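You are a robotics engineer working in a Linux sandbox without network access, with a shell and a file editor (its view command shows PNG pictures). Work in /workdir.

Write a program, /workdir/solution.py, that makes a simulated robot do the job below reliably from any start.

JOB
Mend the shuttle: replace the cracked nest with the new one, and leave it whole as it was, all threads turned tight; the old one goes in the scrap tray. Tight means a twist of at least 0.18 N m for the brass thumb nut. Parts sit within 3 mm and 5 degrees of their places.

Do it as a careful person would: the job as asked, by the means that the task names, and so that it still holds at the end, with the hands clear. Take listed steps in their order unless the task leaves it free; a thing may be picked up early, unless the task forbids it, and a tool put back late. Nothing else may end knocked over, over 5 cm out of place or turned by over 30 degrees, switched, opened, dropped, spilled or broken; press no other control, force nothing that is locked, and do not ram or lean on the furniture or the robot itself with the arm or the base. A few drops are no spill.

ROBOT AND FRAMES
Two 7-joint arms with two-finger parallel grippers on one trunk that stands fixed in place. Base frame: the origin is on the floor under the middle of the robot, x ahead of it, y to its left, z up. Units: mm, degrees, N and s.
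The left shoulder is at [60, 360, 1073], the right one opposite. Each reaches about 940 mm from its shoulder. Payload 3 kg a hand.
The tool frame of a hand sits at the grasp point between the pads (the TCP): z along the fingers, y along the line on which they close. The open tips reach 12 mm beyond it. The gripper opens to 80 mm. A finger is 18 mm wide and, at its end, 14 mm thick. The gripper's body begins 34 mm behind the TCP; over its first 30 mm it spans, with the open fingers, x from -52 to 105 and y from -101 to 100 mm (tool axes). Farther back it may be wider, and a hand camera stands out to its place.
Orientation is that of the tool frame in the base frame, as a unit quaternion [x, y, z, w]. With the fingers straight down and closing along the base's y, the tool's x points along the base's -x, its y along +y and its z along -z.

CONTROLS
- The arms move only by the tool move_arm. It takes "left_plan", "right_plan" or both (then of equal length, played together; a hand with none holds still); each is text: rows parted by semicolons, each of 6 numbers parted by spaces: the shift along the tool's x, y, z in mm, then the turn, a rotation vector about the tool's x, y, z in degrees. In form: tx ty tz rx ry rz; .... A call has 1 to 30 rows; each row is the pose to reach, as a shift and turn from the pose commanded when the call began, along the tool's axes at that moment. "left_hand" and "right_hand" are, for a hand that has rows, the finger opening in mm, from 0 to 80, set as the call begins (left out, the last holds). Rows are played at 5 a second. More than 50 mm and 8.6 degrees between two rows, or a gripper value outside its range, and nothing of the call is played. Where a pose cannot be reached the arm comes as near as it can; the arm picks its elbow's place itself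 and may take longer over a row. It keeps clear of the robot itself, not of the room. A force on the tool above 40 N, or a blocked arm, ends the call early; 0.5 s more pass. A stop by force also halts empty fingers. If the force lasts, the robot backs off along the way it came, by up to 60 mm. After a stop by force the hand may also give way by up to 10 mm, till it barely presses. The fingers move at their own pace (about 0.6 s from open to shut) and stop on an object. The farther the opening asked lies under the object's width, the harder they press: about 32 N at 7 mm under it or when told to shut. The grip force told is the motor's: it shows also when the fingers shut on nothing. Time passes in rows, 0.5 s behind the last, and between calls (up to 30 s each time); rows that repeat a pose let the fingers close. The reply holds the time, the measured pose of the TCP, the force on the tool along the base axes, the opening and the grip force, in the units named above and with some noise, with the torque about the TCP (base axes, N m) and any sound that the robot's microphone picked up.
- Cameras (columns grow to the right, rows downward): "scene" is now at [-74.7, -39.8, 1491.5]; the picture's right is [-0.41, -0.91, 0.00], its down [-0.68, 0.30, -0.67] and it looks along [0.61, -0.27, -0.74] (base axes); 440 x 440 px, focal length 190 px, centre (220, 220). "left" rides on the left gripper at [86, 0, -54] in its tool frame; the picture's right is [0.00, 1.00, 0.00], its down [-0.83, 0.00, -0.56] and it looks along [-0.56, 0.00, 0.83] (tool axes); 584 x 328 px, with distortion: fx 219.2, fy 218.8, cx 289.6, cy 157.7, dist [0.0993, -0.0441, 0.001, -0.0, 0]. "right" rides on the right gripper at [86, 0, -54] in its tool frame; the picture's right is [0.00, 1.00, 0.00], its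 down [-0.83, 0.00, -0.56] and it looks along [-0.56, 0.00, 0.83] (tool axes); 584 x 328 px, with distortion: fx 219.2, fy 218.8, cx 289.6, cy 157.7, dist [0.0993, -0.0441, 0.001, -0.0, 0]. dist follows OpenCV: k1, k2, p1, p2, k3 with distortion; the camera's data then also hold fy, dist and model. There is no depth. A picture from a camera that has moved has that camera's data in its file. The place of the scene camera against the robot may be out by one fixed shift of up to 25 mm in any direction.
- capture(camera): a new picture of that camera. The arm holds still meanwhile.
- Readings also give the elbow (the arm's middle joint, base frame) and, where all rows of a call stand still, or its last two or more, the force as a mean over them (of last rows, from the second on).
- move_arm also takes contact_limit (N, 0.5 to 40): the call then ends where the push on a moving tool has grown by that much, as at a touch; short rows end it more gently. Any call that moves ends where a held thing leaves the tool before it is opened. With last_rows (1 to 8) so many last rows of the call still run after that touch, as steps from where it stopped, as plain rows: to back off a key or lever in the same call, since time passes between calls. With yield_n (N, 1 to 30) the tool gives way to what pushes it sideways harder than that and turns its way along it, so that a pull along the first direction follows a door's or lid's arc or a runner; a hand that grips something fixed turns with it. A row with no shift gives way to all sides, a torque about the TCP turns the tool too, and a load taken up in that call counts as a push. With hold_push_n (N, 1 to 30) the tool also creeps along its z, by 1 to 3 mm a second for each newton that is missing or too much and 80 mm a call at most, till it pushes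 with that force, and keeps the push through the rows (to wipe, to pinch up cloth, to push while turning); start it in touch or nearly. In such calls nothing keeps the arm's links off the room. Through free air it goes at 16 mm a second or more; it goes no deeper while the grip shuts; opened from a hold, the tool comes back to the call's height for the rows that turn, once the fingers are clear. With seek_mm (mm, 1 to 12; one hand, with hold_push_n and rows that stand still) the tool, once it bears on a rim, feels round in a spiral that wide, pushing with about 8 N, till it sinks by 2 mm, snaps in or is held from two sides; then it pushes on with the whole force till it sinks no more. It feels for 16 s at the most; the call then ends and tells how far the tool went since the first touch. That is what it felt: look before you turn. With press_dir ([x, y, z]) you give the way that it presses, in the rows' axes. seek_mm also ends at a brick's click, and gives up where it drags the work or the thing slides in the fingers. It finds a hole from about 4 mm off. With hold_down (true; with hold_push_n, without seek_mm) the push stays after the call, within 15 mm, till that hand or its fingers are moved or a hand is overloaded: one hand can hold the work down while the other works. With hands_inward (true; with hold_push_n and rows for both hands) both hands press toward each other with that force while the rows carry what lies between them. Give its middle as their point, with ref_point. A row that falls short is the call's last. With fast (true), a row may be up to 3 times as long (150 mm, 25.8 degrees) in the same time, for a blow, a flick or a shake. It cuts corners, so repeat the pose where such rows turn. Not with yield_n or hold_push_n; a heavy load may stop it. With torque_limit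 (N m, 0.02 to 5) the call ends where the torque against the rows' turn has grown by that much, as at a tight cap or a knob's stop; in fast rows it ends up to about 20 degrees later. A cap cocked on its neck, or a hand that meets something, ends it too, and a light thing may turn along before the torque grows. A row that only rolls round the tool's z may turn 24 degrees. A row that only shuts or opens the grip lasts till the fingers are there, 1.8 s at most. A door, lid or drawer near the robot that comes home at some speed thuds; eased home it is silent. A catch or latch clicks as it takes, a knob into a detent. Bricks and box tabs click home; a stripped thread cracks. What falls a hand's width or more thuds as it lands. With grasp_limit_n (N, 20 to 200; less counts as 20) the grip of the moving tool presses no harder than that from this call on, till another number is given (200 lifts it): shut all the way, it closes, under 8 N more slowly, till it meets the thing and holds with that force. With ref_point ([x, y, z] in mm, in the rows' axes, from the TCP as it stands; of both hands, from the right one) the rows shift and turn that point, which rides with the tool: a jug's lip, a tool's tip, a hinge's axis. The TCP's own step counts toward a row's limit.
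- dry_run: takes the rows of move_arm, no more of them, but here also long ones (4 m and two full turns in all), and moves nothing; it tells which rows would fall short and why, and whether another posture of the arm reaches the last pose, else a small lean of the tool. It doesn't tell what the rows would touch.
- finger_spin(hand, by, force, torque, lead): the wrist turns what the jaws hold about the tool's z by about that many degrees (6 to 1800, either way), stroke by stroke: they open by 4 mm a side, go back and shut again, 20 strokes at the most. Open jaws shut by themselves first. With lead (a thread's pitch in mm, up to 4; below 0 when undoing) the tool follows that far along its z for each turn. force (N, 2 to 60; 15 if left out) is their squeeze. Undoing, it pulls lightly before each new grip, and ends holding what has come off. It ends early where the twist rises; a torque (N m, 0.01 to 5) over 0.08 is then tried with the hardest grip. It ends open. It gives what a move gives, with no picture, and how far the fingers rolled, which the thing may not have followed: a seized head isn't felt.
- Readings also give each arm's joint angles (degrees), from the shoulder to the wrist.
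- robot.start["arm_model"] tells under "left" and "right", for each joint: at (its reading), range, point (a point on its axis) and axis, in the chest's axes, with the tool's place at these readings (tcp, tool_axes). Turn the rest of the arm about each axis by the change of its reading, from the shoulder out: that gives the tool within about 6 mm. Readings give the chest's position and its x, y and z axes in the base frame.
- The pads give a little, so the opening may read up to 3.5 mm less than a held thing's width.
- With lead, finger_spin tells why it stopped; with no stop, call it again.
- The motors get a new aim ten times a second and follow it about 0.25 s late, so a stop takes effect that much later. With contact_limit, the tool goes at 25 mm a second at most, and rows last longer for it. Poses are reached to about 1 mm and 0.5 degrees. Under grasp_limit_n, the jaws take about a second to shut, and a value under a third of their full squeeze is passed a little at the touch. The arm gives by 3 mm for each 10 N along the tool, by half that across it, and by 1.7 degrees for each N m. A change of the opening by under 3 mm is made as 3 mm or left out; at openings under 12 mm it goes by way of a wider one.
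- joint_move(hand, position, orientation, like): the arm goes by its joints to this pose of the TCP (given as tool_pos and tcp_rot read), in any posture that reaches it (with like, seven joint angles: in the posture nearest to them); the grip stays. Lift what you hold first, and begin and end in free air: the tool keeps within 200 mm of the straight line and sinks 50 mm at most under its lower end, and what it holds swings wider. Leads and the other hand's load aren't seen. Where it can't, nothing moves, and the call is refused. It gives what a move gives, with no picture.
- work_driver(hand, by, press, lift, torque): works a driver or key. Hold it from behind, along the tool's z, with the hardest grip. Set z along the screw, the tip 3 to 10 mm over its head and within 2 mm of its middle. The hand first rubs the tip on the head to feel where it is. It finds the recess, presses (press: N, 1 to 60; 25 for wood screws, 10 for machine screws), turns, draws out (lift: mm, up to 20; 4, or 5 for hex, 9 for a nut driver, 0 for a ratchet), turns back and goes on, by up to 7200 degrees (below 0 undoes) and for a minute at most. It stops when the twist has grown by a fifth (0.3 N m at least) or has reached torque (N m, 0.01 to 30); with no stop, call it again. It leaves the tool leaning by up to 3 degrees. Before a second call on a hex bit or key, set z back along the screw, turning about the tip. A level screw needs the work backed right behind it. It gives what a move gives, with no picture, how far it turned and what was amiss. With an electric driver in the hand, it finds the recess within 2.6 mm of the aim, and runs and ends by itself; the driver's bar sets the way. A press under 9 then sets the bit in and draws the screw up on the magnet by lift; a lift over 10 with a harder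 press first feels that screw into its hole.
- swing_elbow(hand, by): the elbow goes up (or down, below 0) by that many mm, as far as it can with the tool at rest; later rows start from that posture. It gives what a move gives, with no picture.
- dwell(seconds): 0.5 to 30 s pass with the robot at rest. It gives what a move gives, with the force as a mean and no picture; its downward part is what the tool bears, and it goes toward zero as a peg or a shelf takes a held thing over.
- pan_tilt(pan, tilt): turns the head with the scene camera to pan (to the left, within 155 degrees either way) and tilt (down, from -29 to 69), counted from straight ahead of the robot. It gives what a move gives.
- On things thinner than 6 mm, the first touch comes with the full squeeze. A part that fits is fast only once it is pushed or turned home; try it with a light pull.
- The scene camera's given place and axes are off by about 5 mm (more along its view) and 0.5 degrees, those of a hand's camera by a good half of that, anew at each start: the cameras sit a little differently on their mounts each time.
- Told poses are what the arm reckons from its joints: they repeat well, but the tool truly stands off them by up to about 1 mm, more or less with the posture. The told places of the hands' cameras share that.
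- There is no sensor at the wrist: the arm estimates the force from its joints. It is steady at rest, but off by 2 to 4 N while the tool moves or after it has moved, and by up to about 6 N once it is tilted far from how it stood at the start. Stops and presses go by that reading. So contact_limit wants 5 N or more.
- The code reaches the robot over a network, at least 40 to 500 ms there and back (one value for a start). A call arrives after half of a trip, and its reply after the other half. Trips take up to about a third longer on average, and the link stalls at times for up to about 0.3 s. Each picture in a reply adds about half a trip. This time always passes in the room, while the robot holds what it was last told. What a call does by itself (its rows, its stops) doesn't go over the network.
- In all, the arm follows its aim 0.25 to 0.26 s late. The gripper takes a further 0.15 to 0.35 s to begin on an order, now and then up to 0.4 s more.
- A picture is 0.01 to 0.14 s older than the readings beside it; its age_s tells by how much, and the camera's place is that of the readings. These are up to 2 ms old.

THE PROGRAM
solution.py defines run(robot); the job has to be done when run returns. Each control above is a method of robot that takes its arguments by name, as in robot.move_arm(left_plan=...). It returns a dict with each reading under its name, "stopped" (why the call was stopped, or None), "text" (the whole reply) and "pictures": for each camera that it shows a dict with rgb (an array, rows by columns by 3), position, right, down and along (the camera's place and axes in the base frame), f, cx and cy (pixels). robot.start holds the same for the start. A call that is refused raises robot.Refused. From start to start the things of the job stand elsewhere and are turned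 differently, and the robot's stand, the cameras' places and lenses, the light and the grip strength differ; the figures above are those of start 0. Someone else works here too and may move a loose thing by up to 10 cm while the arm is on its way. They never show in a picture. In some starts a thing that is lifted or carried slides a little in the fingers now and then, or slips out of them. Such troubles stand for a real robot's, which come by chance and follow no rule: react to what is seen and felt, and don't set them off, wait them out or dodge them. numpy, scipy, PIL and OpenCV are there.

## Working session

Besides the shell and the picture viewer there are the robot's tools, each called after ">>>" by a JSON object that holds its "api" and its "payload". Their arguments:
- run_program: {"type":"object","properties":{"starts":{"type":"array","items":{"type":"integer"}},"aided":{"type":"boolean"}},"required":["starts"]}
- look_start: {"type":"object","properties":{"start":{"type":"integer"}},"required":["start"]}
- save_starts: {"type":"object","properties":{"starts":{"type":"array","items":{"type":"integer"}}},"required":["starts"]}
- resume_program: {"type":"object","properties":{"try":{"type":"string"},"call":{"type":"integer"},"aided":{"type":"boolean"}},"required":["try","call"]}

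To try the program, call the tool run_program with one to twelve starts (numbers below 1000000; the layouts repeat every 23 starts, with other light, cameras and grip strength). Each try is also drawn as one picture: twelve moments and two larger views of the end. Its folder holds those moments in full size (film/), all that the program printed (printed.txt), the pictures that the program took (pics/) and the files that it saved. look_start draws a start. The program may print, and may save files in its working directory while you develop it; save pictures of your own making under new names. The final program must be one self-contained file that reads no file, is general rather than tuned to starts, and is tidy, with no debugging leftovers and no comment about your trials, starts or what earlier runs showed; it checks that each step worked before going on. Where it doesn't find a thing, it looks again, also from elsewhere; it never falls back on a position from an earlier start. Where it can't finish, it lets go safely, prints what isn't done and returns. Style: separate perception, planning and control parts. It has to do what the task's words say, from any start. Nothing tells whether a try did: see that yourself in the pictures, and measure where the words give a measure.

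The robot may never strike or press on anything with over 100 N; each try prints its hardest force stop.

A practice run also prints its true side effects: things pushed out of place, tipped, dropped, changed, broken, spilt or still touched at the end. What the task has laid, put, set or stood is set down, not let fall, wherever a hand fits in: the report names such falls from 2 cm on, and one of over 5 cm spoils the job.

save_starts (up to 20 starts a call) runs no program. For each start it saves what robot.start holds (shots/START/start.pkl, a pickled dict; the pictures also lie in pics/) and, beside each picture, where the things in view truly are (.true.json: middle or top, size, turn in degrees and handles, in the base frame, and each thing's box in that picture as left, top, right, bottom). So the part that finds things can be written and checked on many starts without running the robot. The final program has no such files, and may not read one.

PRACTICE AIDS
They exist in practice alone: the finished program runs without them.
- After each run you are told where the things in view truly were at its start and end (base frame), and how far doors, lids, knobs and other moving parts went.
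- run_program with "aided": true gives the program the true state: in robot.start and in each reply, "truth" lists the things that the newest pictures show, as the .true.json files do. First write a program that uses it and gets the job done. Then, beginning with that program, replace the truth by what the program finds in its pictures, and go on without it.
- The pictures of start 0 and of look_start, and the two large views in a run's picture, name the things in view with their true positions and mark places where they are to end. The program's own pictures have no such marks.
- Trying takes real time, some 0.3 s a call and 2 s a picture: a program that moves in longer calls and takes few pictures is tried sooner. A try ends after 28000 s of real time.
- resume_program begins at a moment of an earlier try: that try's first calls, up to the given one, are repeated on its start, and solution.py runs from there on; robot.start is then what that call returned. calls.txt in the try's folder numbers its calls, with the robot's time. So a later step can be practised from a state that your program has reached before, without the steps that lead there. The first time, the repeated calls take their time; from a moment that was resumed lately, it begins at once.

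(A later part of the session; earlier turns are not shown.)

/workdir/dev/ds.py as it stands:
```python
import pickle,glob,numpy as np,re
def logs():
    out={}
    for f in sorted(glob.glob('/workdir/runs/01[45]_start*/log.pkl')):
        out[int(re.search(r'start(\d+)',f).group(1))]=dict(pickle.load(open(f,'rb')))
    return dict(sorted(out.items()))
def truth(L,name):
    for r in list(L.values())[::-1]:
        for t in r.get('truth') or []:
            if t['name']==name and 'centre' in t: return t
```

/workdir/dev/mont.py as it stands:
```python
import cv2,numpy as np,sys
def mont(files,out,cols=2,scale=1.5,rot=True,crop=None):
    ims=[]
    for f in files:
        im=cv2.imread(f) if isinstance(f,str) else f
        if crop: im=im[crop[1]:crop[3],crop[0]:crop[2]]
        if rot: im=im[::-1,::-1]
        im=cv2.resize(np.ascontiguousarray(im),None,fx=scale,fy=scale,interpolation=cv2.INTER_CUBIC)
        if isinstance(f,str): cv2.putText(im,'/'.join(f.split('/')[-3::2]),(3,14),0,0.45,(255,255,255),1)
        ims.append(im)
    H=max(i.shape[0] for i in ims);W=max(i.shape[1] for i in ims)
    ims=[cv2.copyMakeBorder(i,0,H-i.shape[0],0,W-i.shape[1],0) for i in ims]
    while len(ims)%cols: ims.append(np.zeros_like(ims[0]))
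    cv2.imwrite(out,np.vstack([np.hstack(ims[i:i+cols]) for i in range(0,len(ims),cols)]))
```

```bash
cd /workdir; cat dev/src/40_find.py; cat dev/load.py
```

```text
# =============================================================================
# Perception: finding the shuttle and the loose parts
# =============================================================================

def finger_model(views, error):
    return [(view, view.eye(error), finger.moved(view.tool), [])
            for view in views for finger in fingers_at(view.opening, FINGER_MARKS)]


def seat_camera(views, camera):
    """Find where the camera truly sits on the hand, from the open fingers in its pictures."""
    def error(p):
        return np.r_[p[:3], 0, 0, p[3]]

    fits = [fit_edges(lambda p: finger_model(views, error(p)), [x, y, z, 0], [3, 3, 4, 0.3], (5, 3, 2))
            for x in (-2.5, 0, 2.5) for y in (-2.5, 0, 2.5) for z in (-5, -1, 3)]
    camera.error = error(max(fits, key=lambda fit: fit[1])[0])


def shuttle_model(views, pose, seated, error=None, hiders=()):
    """The shuttle and the parts seated on it (things in its frame), for fit_edges."""
    parts = [Thing(SHUTTLE, pose)] + [part.moved(pose) for part in seated]
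    return [(view, view.eye(error), part, [*view.cover, *hiders, *(other for other in parts if other is not part)])
            for view in views for part in parts]


def slid(pose, change):
    """A pose shifted along the base's axes and turned about its own vertical."""
    return shift(*change[:3]) @ pose @ turn('z', change[3])


def fit_shuttle(views, pose, seated, hiders=(), spread=(1.0, 1.0, 0.7, 0.3), reaches=(3.0, 2.0, 1.5)):
    change, share = fit_edges(lambda p: shuttle_model(views, slid(pose, p), seated, None, hiders),
                              np.zeros(4), spread, reaches)
    return slid(pose, change), share


def fit_shuttle_and_camera(views, pose, seated, camera):
    """Refine the shuttle's pose and the camera's seat together."""
    fit, share = fit_edges(
        lambda p: shuttle_model(views, slid(pose, p[6:]), seated, p[:6]) + finger_model(views, p[:6]),
        np.r_[camera.error, np.zeros(4)], [2, 2, 2, 0.3, 0.3, 0.3, 4, 4, 4, 2], (4.0, 3.0, 2.0, 1.5, 1.5))
    camera.error = fit[:6]
    return slid(pose, fit[6:]), share


def brass_points(views):
    """Places where brass-coloured patches of two views meet."""
    points = []
    for one, other in itertools.combinations(views, 2):
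        a, b = one.eye()[:3, 3], other.eye()[:3, 3]
        for u, v in itertools.product(*(view.rays(blobs(view.colours['brass'], 25, 14)) for view in (one, other))):
            s, t = np.linalg.lstsq(np.c_[u, -v], b - a, rcond=None)[0]
            if 80 < min(s, t) and max(s, t) < 900 and np.linalg.norm(a + s * u - b - t * v) < 7:
                points.append((a + s * u + b + t * v) / 2)
    return points


def find_shuttle(views, seated):
    """The shuttle's pose, from two level brass nuts on an olive nest; None if the views do not show it."""
    def olive(pose):
        top = carry(pose @ NEST_SEAT, list(itertools.product((-20, -8, 8, 20), (-14, 14), [NEST_DROP])))
        return sum(view.look_up(view.colours['olive'], view.project(top)).sum() for view in views)

    guesses = [shift(*(a + b) / 2) @ turn('z', heading(b - a)) @ shift(z=-NUT_SEATS[0][2, 3] - 2)
               for a, b in itertools.combinations(brass_points(views), 2)
               if abs(np.linalg.norm(b - a) - np.ptp(STUDS)) < 8 and abs(a[2] - b[2]) < 10]
    fits = [fit_shuttle(views, guess @ turn('z', end), seated, (), (5, 5, 8, 4), (5.0, 4.0, 3.0, 2.0, 1.5))
            for guess in sorted(guesses, key=olive, reverse=True)[:3] for end in (0, 180)]
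    pose, share = max(fits, key=lambda fit: fit[1], default=(None, 0))
    return pose if share > 0.45 else None


Sighting = collections.namedtuple('Sighting', 'thing grade')


class Search:
    """Looks for a part in some views, by its colour and its edges, among other things that are known."""

    PLAIN = 0.55

    def __init__(self, kind, views, others, room):
        self.kind, self.views, self.others, self.room = kind, views, others, room
        alike = [other for other in others if kind.shape is NUT and other.shape in (NUT, TRAY)]
        self.votes = []
        for view in views:
            blind = ~view.framed | view.outline(view.cover + alike, 1)
            known, mat = view.outline(others, 1), view.colours['mat']
            self.votes.append(np.select([blind, view.colours[kind.colour], known, mat],
                                        [0.0, 1.0, -0.1, -1.0], -0.3).astype(np.float32))

    def tally(self, pose):
        """How well the part's colour fills its outline at this pose."""
        patches = [view.patch([Thing(self.kind.shape, pose)]) for view in self.views]
        return sum((votes[window] * mask).sum() for votes, (window, mask) in zip(self.votes, patches))

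    def visible(self, thing, view):
        """Pixels in which the view should show the part, and how much of it is in sight."""
        points, eye = carry(thing.pose, thing.shape.core), view.eye()[:3, 3]
        pixels = view.project(points)
        seen = view.look_up(view.framed, pixels)
        for hider in view.cover + self.others:
            seen &= ~hider.hides(eye, points)
        return pixels[seen], seen.mean()

    def climb(self, pose, axes, steps=(8.0, 4.0, 2.0, 1.0)):
        """Shift and turn the part till its colour fills it best; axes are rows of a shift and a turn."""
        best = self.tally(pose)
        for step in steps:
            for _ in range(8):
                poses = [self.changed(pose, sign * step * axis) for axis in axes for sign in (-1, 1)]
                tallies = [self.tally(other) for other in poses]
                if max(tallies) <= best + 1:
                    break
                pose, best = poses[int(np.argmax(tallies))], max(tallies)
        return pose

    @staticmethod
    def changed(pose, change):
        return shift(*pose[:3, 3]) @ nudge(change) @ shift(*-pose[:3, 3]) @ pose

    def settle(self, pose, axes, spread):
        """Fit the part's edges from this pose, and grade the result from 0 to 1."""
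        def placed(p):
            return Thing(self.kind.shape, self.changed(pose, p @ axes))

        fit, share = fit_edges(lambda p: [(view, view.eye(), placed(p), view.cover + self.others)
                                          for view in self.views], np.zeros(len(axes)), spread)
        thing = placed(fit)
        return Sighting(thing, np.sqrt(share * self.colour_grade(thing)))

    def colour_grade(self, thing):
        """High where the views show the part's colour at its place."""
        own = np.concatenate([view.look_up(votes > 0, self.visible(thing, view)[0])
                              for view, votes in zip(self.views, self.votes)])
        return min(own.mean() / 0.7, 1.0) if len(own) > 0.2 * len(thing.shape.core) else 0.0

    def refine(self, pose, free=False):
        """The best sighting near a pose: with the part lying as it does, or free to tilt and rise."""
        axes = np.diag([1.0, 1, 1, 2, 2, 2])
        if free:
            return self.settle(self.climb(pose, axes), axes, [3, 3, 3, 4, 4, 4])
        return self.settle(self.climb(pose, axes[[0, 1, 5]]), axes[[0, 1, 2, 5]], [3, 3, 0.7, 2])

    def anywhere(self, free=False):
        """The best sighting, lying on the bench or (free) on or against anything."""
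        view, shape, found = self.views[-1], self.kind.shape, []
        middles = blobs(self.votes[-1] > 0, 40)
        levels = self.room.bench + (np.arange(0, 60, 12) if free else np.zeros(1))
        for rest, middle in itertools.product(self.kind.rests, middles):
            height = 0.6 * Thing(shape, rest).highest()
            places = [shift(x, y, level) for level in levels for x, y, _ in view.onto_level(middle, level + height)]
            poses = [place @ turn('z', yaw) @ rest for place in places for yaw in self.kind.yaws
                     if self.room.bears(Thing(shape, place @ rest))]
            for pose in sorted(poses, key=self.tally)[-self.kind.guesses:]:
                if self.colour_grade(Thing(shape, pose)) > 0.45:
                    thing, grade = self.refine(pose, free)
                    if max(self.visible(thing, view)[1] for view in self.views) > 0.65:
                        found.append(Sighting(thing, grade * (1 if tilt_of(thing.pose) < 20 else 0.96)))
        return max(found, key=lambda sighting: sighting.grade, default=Sighting(None, 0.0))

    def in_hand(self, pose):
        """The sighting of a held part, which may have slid and turned between the pads."""
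        x, y, z = self.views[-1].tool[:3, :3].T
        axes = np.array([np.r_[x, 0, 0, 0], np.r_[z, 0, 0, 0], np.r_[0, 0, 0, 2 * y],
                         np.r_[y, 0, 0, 0], np.r_[0, 0, 0, 2 * x], np.r_[0, 0, 0, 2 * z]])
        spread = [3, 3, 3, 0.3, 0.3, 0.3]
        return max((self.settle(start, axes, spread) for start in (pose, self.climb(pose, axes[:3], (4.0, 2.0, 1.0)))),
                   key=lambda sighting: sighting.grade)
import sys,glob,pickle,time
sys.path.insert(0,'/workdir/dev')
for _f in sorted(glob.glob('/workdir/dev/src/*.py')): exec(compile(open(_f).read(),_f,'exec'))
from ds import logs,truth
from mont import mont
np.set_printoptions(precision=2,suppress=True,linewidth=220)
def told(p):
    T=np.eye(4); R=np.c_[p['right'],p['down'],p['along']]; U,_,V=np.linalg.svd(R); T[:3,:3]=U@V; T[:3,3]=p['position']; return T
OPENS={'nut90':44,'nut0':44,'new':64,'shut':0}
def views(L,cam,tags):
    return [View(L[t]['pictures']['right'],told(L[t]['pictures']['right'])@inverse(CAMERA_SEAT),OPENS.get(t,80),cam) for t in tags]
def draw(v,things,center=None,half=(130,90),S=3,reach=1.5):
    im=cv2.resize((255*(v.rgb[:,:,::-1]/255)**.8).astype(np.uint8),None,fx=S,fy=S,interpolation=cv2.INTER_CUBIC)
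    for th in things:
        idx,n,e,c=v.trace(th,v.eye(),[o for o in things if o is not th]+v.cover,reach); px=v.project(carry(th.pose,th.shape.points[idx]))
        for p,q,w in zip(px,e,c):
            cv2.circle(im,tuple(np.round((p+.5)*S-.5).astype(int)),1,(255,0,255) if w>.3 and np.linalg.norm(p-q)<.7 else (0,0,255) if w>.3 else (255,255,0),-1)
    if center is not None:
        u,w=(v.project(np.array(center,float))*S).clip(-500,2500).astype(int); im=cv2.copyMakeBorder(im,2000,2000,2000,2000,0)
        im=im[w+2000-half[1]*S:w+2000+half[1]*S,u+2000-half[0]*S:u+2000+half[0]*S]
    return np.ascontiguousarray(im[::-1,::-1])
```

```bash
cd /workdir; cat dev/ex/data1.py; cat dev/ds.py; cat tmp/t8.py; cat tmp/t9.py; ls runs; ls runs/* | head -60
```

```text
import numpy as np, pickle, builtins
LOG=[]
def print(*a): LOG.append(' '.join(map(str,a)))
from scipy.spatial.transform import Rotation
DOWN = np.diag([-1., 1., -1.])
def turn(axis, deg): return Rotation.from_euler(axis, deg, degrees=True).as_matrix()
class Pose:
    def __init__(s,p,yaw=0.,lean=0.,roll=0.):
        s.p=np.array(p,float); s.a=np.array([yaw,lean,roll],float)
        s.R=turn('z',yaw)@DOWN@turn('y',lean)@turn('x',roll)
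    @staticmethod
    def of(p,R,near):
        y,l,r=Rotation.from_matrix(DOWN@R).as_euler('ZYX',degrees=True)
        y=-y; y+=360*round((near-y)/360)
        return Pose(p,y,l,r)
    def toward(s,o,t): return Pose(s.p+t*(o.p-s.p),*(s.a+t*(o.a-s.a)))
class Arm:
    def __init__(s,robot,side):
        s.r,s.side,s.rep=robot,side,robot.start; s.aim=s.meas(0); s.log=[]
    def rd(s,k): return s.rep[s.side+'_'+k]
    def meas(s,near): return Pose.of(s.rd('tool_pos'),Rotation.from_quat(s.rd('tcp_rot')).as_matrix(),near)
    def play(s,poses,opening=None,**kw):
        rows=[]
        for q in poses:
            rows.append(np.r_[s.aim.R.T@(q.p-s.aim.p),Rotation.from_matrix(s.aim.R.T@q.R).as_rotvec(degrees=True)])
        kw[s.side+'_plan']='; '.join(' '.join('%.3f'%v for v in r) for r in rows)
        if opening is not None: kw[s.side+'_hand']=opening
        t=s.rep['time']; s.rep=s.r.move_arm(**kw); s.aim=poses[-1]; m=s.meas(s.aim.a[0])
        print('%s rows %d dt %.1f aim'%(s.side,len(rows),s.rep['time']-t),s.aim.p.round(),s.aim.a.round(),'err',(m.p-s.aim.p).round(1),(m.a-s.aim.a).round(2),'w',s.rd('width'),'F',s.rd('contact_force'),'el',s.rd('elbow'),'j',s.rd('joint angles'),s.rep['stopped'])
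        if s.rep['stopped']: raise SystemExit
    def go(s,g,opening=None,rot=8.,extra=0):
        n=int(max(1,np.ceil(np.linalg.norm(g.p-s.aim.p)/45),np.ceil(np.abs(g.a-s.aim.a).sum()/rot)))
        s.play([s.aim.toward(g,min(1,(i+1)/n)) for i in range(n+extra)],opening)
    def cap(s,tag):
        r=s.r.capture(camera=s.side); s.log.append((tag,r)); return r
Rot=Rotation
class Kin:
    def __init__(s, start, side):
        m=start['arm_model'][side]
        s.at=np.array(m['at']); s.rng=np.array(m['range']); c=np.array(start['chest position'])
        s.pt=np.array(m['point'])+c; s.ax=np.array(m['axis']); s.ax/=np.linalg.norm(s.ax,axis=1,keepdims=True)
        s.tcp=np.array(m['tcp'])+c; s.R=Rot.from_matrix(np.array(m['tool_axes']).T).as_matrix()
    def fk(s,q):
        R=np.eye(3);t=np.zeros(3);P=[];A=[]
        for i in range(7):
            p=R@s.pt[i]+t;a=R@s.ax[i];P.append(p);A.append(a)
            Q=Rot.from_rotvec(a*np.radians(q[i]-s.at[i])).as_matrix()
            R=Q@R;t=Q@(t-p)+p
        return R@s.tcp+t,R@s.R,np.array(P),np.array(A)
    def jac(s,q):
        p,R,P,A=s.fk(q)
        return p,R,np.vstack([np.cross(A,p-P).T,A.T])

def ik(k,p,R,q0,j3):
    q=np.array(q0,float); q[2]=j3; free=[0,1,3,4,5,6]
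    for i in range(100):
        pp,RR,J=k.jac(q)
        e=np.r_[(p-pp)/300,Rot.from_matrix(R.as_matrix()@RR.T).as_rotvec()]
        if np.linalg.norm(e)<1e-5: break
        J=J[:,free].copy(); J[:3]/=300
        d=J.T@np.linalg.solve(J@J.T+1e-3*np.eye(6),e); d*=min(1,0.2/np.abs(d).max())
        q[free]+=np.degrees(d)
    return q,np.linalg.norm(e)
def find(reps,name):
    for r in reps[::-1]:
        for t in r.get('truth') or []:
            if t['name']==name and 'centre' in t: return t
def run(robot):
    a=Arm(robot,'right'); l=Arm(robot,'left'); a.log.append(('start',robot.start))
    T=lambda n: find([r for _,r in a.log],n)
    l.go(Pose([480,300,1050]))
    c=np.array(T('cracked nest')['centre']); wall=c[1]-296
    try:
        a.go(Pose([640,wall+400,1000])); a.cap('s1')
        a.go(Pose([640,wall+170,1000])); a.cap('s2')
        a.go(Pose([760,wall+290,950],0,10)); a.cap('s3')
        a.go(Pose([c[0],c[1],850],0)); a.cap('sh0')
        a.go(Pose([c[0],c[1],850],-60)); a.cap('sh-60')
        a.go(Pose([c[0]-20,c[1]+10,870],60))
        a.cap('sh60')
        t=a.rep['time']; g=Pose([c[0],c[1],850],90); q=np.array(a.rd('joint angles'))
        q,_=ik(Kin(robot.start,'right'),g.p,Rotation.from_matrix(g.R),q,[5,0,-5,-10,-20][int(abs(robot.start['right_tool_pos'][0]))%5])
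        a.rep=robot.joint_move(hand='right',position=g.p.tolist(),orientation=Rotation.from_matrix(g.R).as_quat().tolist(),like=q.tolist()); a.aim=g; m=a.meas(90)
        print('jm',a.rep['time']-t,m.p-g.p,m.a-g.a,q,a.rd('joint angles'),a.rd('elbow'))
        a.cap('sh90')
        a.go(Pose([c[0],c[1]-38,815],90),44); a.cap('nut90')
        a.go(Pose([c[0],c[1]+38,815],0),rot=8); a.cap('nut0')
        a.go(Pose([c[0],c[1]+38,860],0))
        n=T('new nest'); p=np.array(n['centre'])
        a.go(Pose([min(p[0],780),max(p[1],wall+125),830],0),64); a.cap('new')
        t=T('scrap tray'); p=np.array(t['centre'])
        a.go(Pose([700,c[1],880],0),0,extra=3); a.cap('shut')
        a.go(Pose([min(p[0],740),p[1],860],0),80); a.cap('tray')
    except SystemExit: print('ABORT')
    open('log.txt','w').write('\n'.join(LOG))
    pickle.dump([(t,{k:v for k,v in r.items()}) for t,r in a.log],open('log.pkl','wb'))
import pickle,glob,numpy as np,re
def logs():
    out={}
    for f in sorted(glob.glob('/workdir/runs/01[45]_start*/log.pkl')):
        out[int(re.search(r'start(\d+)',f).group(1))]=dict(pickle.load(open(f,'rb')))
    return dict(sorted(out.items()))
def truth(L,name):
    for r in list(L.values())[::-1]:
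        for t in r.get('truth') or []:
            if t['name']==name and 'centre' in t: return t
exec(open('dev/load.py').read())
import json
S=pickle.load(open('tmp/shuttles.pkl','rb')); R=pickle.load(open('tmp/rooms.pkl','rb'))
cam=Camera(); cam.error,cam.cast,pose=S[0]; room=Room.__new__(Room); room.__dict__=R[0][1]
def pic(run,n,op):
    f=f'runs/{run:03d}_start0/pics/{n:03d}_right'; j=json.load(open(f+'.json')); j['rgb']=cv2.imread(f+'.png')[:,:,::-1]
    return View(j,told(j)@inverse(CAMERA_SEAT),op,cam)
sh=Thing(SHUTTLE,pose); tray=Thing(TRAY,R[0][2]['tray']); nest=Thing(NEST,pose@NEST_SEAT)
def nut(x,y): return Thing(NUT,shift(x,y,pose[2,3]+11.8))
if __name__=='__main__':
  ims=[]
  for run,ns,ops,oth,exp in ((7,[70],[40],[Thing(NUT,pose@NUT_SEATS[1])],(660,-280)),(7,[115],[27],[],(660,-280)),(7,[135],[40],[nut(660,-280)],(660,-200)),(7,[138],[56],[nut(660,-200)],(660,-280)),(7,[138],[56],[nut(660,-280)],(660,-200)),(9,[183],[44],[nut(660,-200)],(659,-280)),
        (9,[189],[0],[nut(660,-200)],(686,-325)),(9,[191],[44],[nut(660,-200)],(686,-325)),(9,[189,191],[0,44],[nut(660,-200)],(686,-325)),(7,[135,138],[40,56],[nut(660,-280)],(660,-200))):
    V=[pic(run,n,o) for n,o in zip(ns,ops)]
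    if ns==[115]: V[0].cover.append(Thing(NUT,V[0].tool@shift(z=3)@turn('x',180)))
    se=Search(NUT_KIND,V,[sh,tray,nest]+oth,room)
    for free in ([False,True] if len(V)>1 else [False]):
        t0=time.time(); th,g=se.anywhere(free); print(ns,free,'g %.2f'%g,th.at,'tilt',round(tilt_of(th.pose)),exp,'%.1fs'%(time.time()-t0),end=' | ')
    for rest in NUT_KIND.rests:
        print('%.2f'%max(se.refine(shift(*th.at[:2],pose[2,3])@turn('z',y)@rest).grade for y in range(0,360,30)),end=' ')
    print(); ims.append(draw(V[-1],[th],th.at,(35,30),6))
  for run,n in ((7,49),(7,56),(7,61),(7,63),(7,115),(7,122),(7,126),(7,128),(9,187),(9,196),(9,199),(9,205)):
    v=pic(run,n,27); h=shift(z=3)@turn('x',180 if n<190 else 0)
    th,g=Search(NUT_KIND,[v],[sh,nest],room).in_hand(v.tool@h@nudge([2,0,-2,0,5,0])); h=inverse(v.tool)@th.pose
    print(run,n,'g %.2f'%g,h[:3,3],h[:3,2], 'tcp z',v.tool[2,3].round(1)); ims.append(draw(v,[th],th.at,(35,30),6))
  for n,k in ((143,OLD_KIND),(145,OLD_KIND),(149,OLD_KIND),(151,OLD_KIND),(164,NEW_KIND),(166,NEW_KIND),(168,NEW_KIND),(170,NEW_KIND)):
    v=pic(7,n,40); h=shift(z=3.5)@turn('x',180)
    th,g=Search(k,[v],[sh,tray],room).in_hand(v.tool@h@nudge([4,0,-3,0,6,0])); h=inverse(v.tool)@th.pose
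    print(n,'g %.2f'%g,h[:3,3],h[:3,2],h[:3,0], 'tcp',v.tool[:3,3]); ims.append(cv2.resize(draw(v,[th],(v.tool@[35,0,0,1])[:3],(105,90),3),(420,360)))
  v=pic(7,157,52); print(Search(OLD_KIND,[v],[sh,tray],room).refine(shift(716,0,736)).grade)
  mont(ims,'tmp/m0.png',cols=6,scale=.78,rot=False)
exec(open('tmp/t8.py').read().split("if __name__")[0])
class Lite:
    def __init__(s,solids,lines):
        s.solids=solids; P=[];T=[]
        for line in lines:
            line=np.asarray(line,float); a,b=line[:-1],line[1:]; P.append((a+b)/2); T.append((b-a)/np.linalg.norm(b-a,axis=1,keepdims=True))
        s.points=np.vstack(P); s.tangents=np.vstack(T)
D=dict(tr=13.3,hr=4.4,br=13.6,bz=-4.5,cr=7.7,gr=4.,cz=-12,kz=-7,hz=5.8,gz=-11.8)
SOL=[Solid(np.vstack([ring(13.6,5.7,count=16),ring(13.6,-4,count=16),ring(8,-6.5,count=16)])),Solid.drum(7.7,(-11.7,-5))]
def shape(d): return Lite(SOL,[ring(d['tr'],6.1),ring(d['hr'],d['hz']),ring(d['br'],d['bz']),ring(d['cr'],d['cz']),ring(d['gr'],d['gz'])])
items=[]
for run,n,op in ((9,189,0),(9,191,44)): items.append([pic(run,n,op),shift(685.5,-324.6,pose[2,3]+6.1)@turn('x',180),[2,2,.1,.1,.1,.1]])
for run,n,op,x,y in ((7,70,40,658.9,-279.7),(7,135,40,659.6,-199.7),(7,138,56,658.7,-279.7),(7,128,27,658.7,-279.7),(7,130,27,658.7,-279.7),(9,183,44,658.9,-279.6)): items.append([pic(run,n,op),shift(x,y,pose[2,3]+12),[2,2,.1,.1,.1,.1]])
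for run,n,h in ((7,49,(1,2.3)),(7,56,(1,2.3)),(7,61,(.5,2.3)),(7,63,(.5,2.3)),(7,126,(.5,3.3)),(7,128,(.5,3.3)),(7,122,(.5,3.3)),(9,194,(.5,7)),(9,196,(.5,7)),(9,199,(.5,7)),(9,201,(.5,7)),(9,205,(.5,6.5))):
    v=pic(run,n,27); items.append([v,v.tool@shift(h[0],0,h[1])@turn('x',180 if n<190 else 0),[2,.2,2,.1,.2,.1]])
names=list(D)
for it in range(5):
    s=shape(D)
    for i in items:
        v,p0,sp=i
        p,sc=fit_edges(lambda p:[(v,v.eye(),Thing(s,p0@nudge(p)),v.cover)],np.zeros(6),sp,(4,3,2,1.5)); i[1]=p0@nudge(p)
        if it==4: print(round(sc,2),(inverse(v.tool)@i[1])[:3,3],i[1][:3,3])
    q,sc=fit_edges(lambda q:[(v,v.eye(),Thing(sq,p0),v.cover) for sq in [shape(dict(zip(names,q)))] for v,p0,_ in items],[D[n] for n in names],[1]*len(names),(3,2,1.5)); D=dict(zip(names,q))
print({k:round(float(v),2) for k,v in D.items()},sc)
mont([draw(v,[Thing(shape(D),p)],p[:3,3],(40,36),6) for v,p,_ in items],'tmp/m0.png',cols=5,scale=.8,rot=False)
002_start1
003_start0
004_start0
005_start0
006_start0
007_start0
008_start0
009_start0
010_start0
011_start0
012_start0
013_start0
014_start1
014_start4
015_start0
015_start10
015_start11
015_start12
015_start15
015_start17
015_start19
015_start3
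015_start6
015_start9
runs/002_start1:
pics

runs/003_start0:
calls.txt
film
film.png
pics
printed.txt
solution.py

runs/004_start0:
calls.txt
film
film.png
pics
printed.txt
solution.py

runs/005_start0:
calls.txt
film
film.png
pics
printed.txt
solution.py

runs/006_start0:
calls.txt
film
film.png
pics
printed.txt
solution.py

runs/007_start0:
calls.txt
film
film.png
pics
printed.txt
solution.py

runs/008_start0:
calls.txt
film
film.png
pics
printed.txt
solution.py

runs/009_start0:
calls.txt
film
film.png
pics
printed.txt
solution.py

runs/010_start0:
```

View /workdir/start0/pics/000_scene.png

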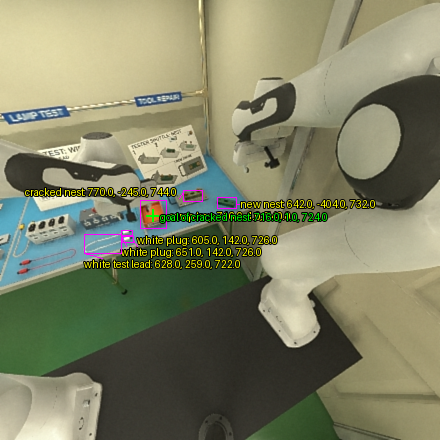

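```bash
cd /workdir; cat runs/009_start0/solution.py; echo ------; tail -n 60 runs/009_start0/printed.txt | cut -c1-260
```

```text
import numpy as np, json, pickle
from scipy.spatial.transform import Rotation as Rot

def down_rot(yaw, pitch=0.0):
    """fingers down, camera toward the robot at yaw 0; pitch tips the fingers about the tool y"""
    return Rot.from_euler('z', yaw, degrees=True) * Rot.from_quat([0,1,0,0]) * Rot.from_euler('y', pitch, degrees=True)

class Arm:
    def __init__(s, robot, side):
        s.r, s.side, s.last = robot, side, robot.start
    @property
    def pos(s): return np.array(s.last[s.side+'_tool_pos'], float)
    @property
    def rot(s): return Rot.from_quat(s.last[s.side+'_tcp_rot'])
    def show(s, tag=''):
        l=s.last; k=s.side
        print(tag, 't', l['time'], 'p', l[k+'_tool_pos'], 'ypr', np.round((s.rot*Rot.from_quat([0,1,0,0]).inv()).as_euler('zyx',degrees=True),1), 'F', l[k+'_contact_force'], 'T', l[k+'_torque'], 'w', l[k+'_width'], 'g', l[k+'_grasp_force'], 'j', l[k+'_joint angles'], 'stop', l['stopped'])
    def go(s, p, R=None, width=None, step=40., turn=8., extra=0, **kw):
        R = s.rot if R is None else R
        p0, R0 = s.pos, s.rot
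        d = R0.inv().apply(np.array(p, float)-p0); rv = (R0.inv()*R).as_rotvec(degrees=True)
        n = int(max(1, np.ceil(np.linalg.norm(d)/step), np.ceil(np.linalg.norm(rv)/turn)))
        if n>30-extra:
            s.go((p0+np.array(p))/2, R0*Rot.from_rotvec(rv/2,degrees=True), width, step, turn, **kw)
            return s.go(p,R,width,step,turn,extra,**kw)
        rows=[np.r_[d,rv]*min(1,(i+1)/n) for i in range(n+extra)]
        a={s.side+'_plan':'; '.join(' '.join('%.3f'%v for v in r) for r in rows)}
        if width is not None: a[s.side+'_hand']=width
        s.last=s.r.move_arm(**a, **kw)
        if extra_(s.last): print('      >',extra_(s.last)[:300], s.last[s.side+'_tool_pos'])
        return s.last
    def cap(s):
        s.last2=s.r.capture(camera=s.side)
        return s.last2['pictures'][s.side]
    def look(s, target, dist, yaw, pitch):
        R=down_rot(yaw,pitch)
        along=R.apply([-0.5615,0,0.8275])
        cam=np.array(target)-dist*along
        s.go(cam-R.apply([86,0,-54]),R)
        s.show('look')
        return s.cap()

def truth(rep, key):
    t=rep.get('truth')
    if t is None: return None
    th=t['things'] if isinstance(t,dict) else t
    return [(x['name'],x.get('centre'),x.get('yaw'),x.get('tilt')) for x in th if key in x['name'] and 'centre' in x]
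def extra(rep):
    skip=('left_','right_','chest','head pan','time','right joints','left joints')
    return ' | '.join(l for l in rep['text'].split('\n') if not l.startswith(skip))
import numpy as np
from scipy.spatial.transform import Rotation as Rot
class Kin:
    def __init__(s, start, side):
        m=start['arm_model'][side]
        s.at=np.array(m['at']); s.rng=np.array(m['range']); c=np.array(start['chest position'])
        s.pt=np.array(m['point'])+c; s.ax=np.array(m['axis']); s.ax/=np.linalg.norm(s.ax,axis=1,keepdims=True)
        s.tcp=np.array(m['tcp'])+c; s.R=Rot.from_matrix(np.array(m['tool_axes']).T).as_matrix()
    def fk(s,q):
        R=np.eye(3);t=np.zeros(3);P=[];A=[]
        for i in range(7):
            p=R@s.pt[i]+t;a=R@s.ax[i];P.append(p);A.append(a)
            Q=Rot.from_rotvec(a*np.radians(q[i]-s.at[i])).as_matrix()
            R=Q@R;t=Q@(t-p)+p
        return R@s.tcp+t,R@s.R,np.array(P),np.array(A)
    def jac(s,q):
        p,R,P,A=s.fk(q)
        return p,R,np.vstack([np.cross(A,p-P).T,A.T])

def ik(k,p,R,q0,j3):
    q=np.array(q0,float); q[2]=j3; free=[0,1,3,4,5,6]
    for i in range(100):
        pp,RR,J=k.jac(q)
        e=np.r_[(p-pp)/300,Rot.from_matrix(R.as_matrix()@RR.T).as_rotvec()]
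        if np.linalg.norm(e)<1e-5: break
        J=J[:,free].copy(); J[:3]/=300
        d=J.T@np.linalg.solve(J@J.T+1e-3*np.eye(6),e); d*=min(1,0.2/np.abs(d).max())
        q[free]+=np.degrees(d)
    return q,np.linalg.norm(e)
def raw(a,rows,width=None,tag='',**kw):
    d={a.side+'_plan':'; '.join(' '.join('%.3f'%v for v in r) for r in rows)}
    if width is not None: d[a.side+'_hand']=width
    a.last=a.r.move_arm(**d,**kw); a.show(tag); e=extra(a.last)
    if e: print('      ',e)
    if 'blocked' in e: raise SystemExit
    return a.last
Z=[0]*6
def roll(total,lead=0,step=24):
    n=int(np.ceil(abs(total)/step)); return [[0,0,lead*total*(i+1)/n/360,0,0,total*(i+1)/n] for i in range(n)]
def yaw_of(a): return (a.rot*Rot.from_quat([0,1,0,0]).inv()).as_euler('zyx',degrees=True)[0]

extra_=extra
def doup(a,xy,park):
    for t in range(3):
        a.go([*park,800],down_rot(30),width=44); a.cap()
        park=min((x[1][:2] for x in truth(a.last2,'nut')),key=lambda c:np.linalg.norm(np.array(c)-park))
        a.go([*park,734.5],down_rot(30),contact_limit=8); a.show('at')
        raw(a,[Z],0,'grip'); a.cap()
        a.go([*park,790]); a.show('lift'); a.cap(); print(truth(a.last2,'nut'))
        if a.last['right_width']>20 and not a.last['stopped']: break
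    a.go([*xy,790],down_rot(120)); a.cap(); a.go([*xy,783],down_rot(120)); a.show('over'); a.cap(); print(truth(a.last2,'nut'))
    a.go([*xy,770],contact_limit=6,step=2); a.show('down'); a.cap(); print(truth(a.last2,'nut'))
    raw(a,roll(220,1.25),tag='turn',hold_push_n=5); a.cap(); print(truth(a.last2,'nut'))
    z=a.pos[2]
    raw(a,[[0,0,-1*(i+1),0,0,0] for i in range(5)],tag='pull',contact_limit=6)
    if not a.last['stopped']: return False
    for k in range(12):
        raw(a,[Z]+roll(-(120-yaw_of(a))),38,'back')
        raw(a,[Z],0,'grip')
        raw(a,roll(220,1.25,24),tag='turn',torque_limit=0.3)
        if k>=5 or k==0: a.cap(); print(truth(a.last2,'nut'))
        if a.last['stopped']: break
    r=robot_.dwell(seconds=1); print(r['right_torque'])
    for j in range(8):
        raw(a,[[0,0,0,0,0,3]]*3,tag='tight'); a.cap(); print(truth(a.last2,'nut'))
    raw(a,[Z],40,'open')
    a.go([*xy,820]); a.go([*xy,820],down_rot(30))
    return True

def run(robot):
    global robot_; robot_=robot
    a=Arm(robot,'right')
    doup(a,[770,-283],[659.3,-280])
------
at t 226.1 p [659.2, -279.9, 734.3] ypr [29.9  0.5 -0. ] F [-1.8, 0.6, -0.8] T [-0.1, -0.27, 0.05] w 43.7 g 0.0 j [8.5, 42.5, -0.9, 111.3, 1.4, 26.7, -23.2] stop None
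grip t 227.8 p [659.1, -280.0, 734.1] ypr [29.9  0.5 -0. ] F [-2.9, 0.5, -0.8] T [-0.01, -0.39, 0.11] w 26.5 g 32.2 j [8.5, 42.5, -0.9, 111.3, 1.3, 26.6, -23.2] stop None
      > stopped in row 2 (right hand): the held thing left the tool; the commanded pose is now the measured one [658.4, -280.2, 790.9]
lift t 229.1 p [658.4, -280.2, 790.9] ypr [29.9  0.5 -0. ] F [-1.8, 0.9, -0.7] T [0.01, -0.31, 0.14] w 0.0 g 25.4 j [8.6, 34.9, -0.9, 114.0, 1.1, 31.5, -23.0] stop stopped in row 2 (right hand): the held thing left the tool; the commanded pose is now the measu
[('brass thumb nut', [660.0, -200.0, 729.0], -1.0, 0), ('brass thumb nut', [686.0, -325.0, 729.0], 66.0, 179)]
at t 234.5 p [686.3, -325.1, 734.0] ypr [30.  -0.1  0. ] F [0.6, 1.0, -1.5] T [-0.08, 0.04, 0.03] w 44.2 g 0.0 j [3.9, 45.1, -0.7, 106.1, 1.2, 28.8, -27.6] stop None
grip t 236.2 p [686.2, -325.2, 733.8] ypr [30.  -0.1  0. ] F [0.5, 0.9, -1.6] T [-0.07, 0.06, 0.04] w 26.5 g 31.6 j [3.9, 45.1, -0.7, 106.1, 1.2, 28.7, -27.6] stop None
lift t 237.3 p [685.6, -325.2, 789.3] ypr [30.   0.   0.1] F [-0.4, 0.9, -1.2] T [0.16, -0.09, 0.05] w 26.5 g 32.6 j [3.9, 37.8, -0.8, 108.9, 1.0, 33.4, -27.4] stop None
[('brass thumb nut', [660.0, -200.0, 729.0], -1.0, 0), ('brass thumb nut', [686.0, -325.0, 785.0], 66.0, 180)]
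over t 241.3 p [770.4, -282.7, 783.9] ypr [ 1.199e+02 -1.000e-01  1.000e-01] F [-1.4, -0.1, -3.1] T [0.2, -0.23, 0.15] w 26.5 g 32.3 j [-7.0, 52.8, 16.4, 83.8, -18.2, 45.9, -103.9] stop None
[('brass thumb nut', [660.0, -200.0, 729.0], -1.0, 0), ('brass thumb nut', [770.0, -283.0, 779.0], 156.0, 180)]
down t 243.3 p [770.3, -282.6, 770.0] ypr [ 1.199e+02 -1.000e-01  1.000e-01] F [-1.2, 0.7, 0.5] T [0.04, -0.12, 0.22] w 26.5 g 31.9 j [-6.7, 54.4, 16.1, 83.1, -18.5, 45.0, -103.8] stop None
[('brass thumb nut', [660.0, -200.0, 729.0], -1.0, 0), ('brass thumb nut', [770.0, -283.0, 765.0], 156.0, 180)]
turn t 246.7 p [770.2, -282.6, 768.9] ypr [-100.1    0.    -0. ] F [-1.4, 0.4, 5.7] T [0.2, -0.12, 0.08] w 26.5 g 32.4 j [24.2, 56.2, -22.7, 82.5, 26.2, 46.6, 92.7] stop None
[('brass thumb nut', [660.0, -200.0, 729.0], -1.0, 0), ('brass thumb nut', [770.0, -282.0, 765.0], -65.0, 180)]
pull t 248.4 p [770.4, -283.3, 771.9] ypr [-100.     0.2    0. ] F [0.1, 0.2, 0.4] T [0.04, -0.05, 0.12] w 26.5 g 31.7 j [24.2, 55.8, -22.7, 82.6, 26.0, 46.9, 92.5] stop None
```

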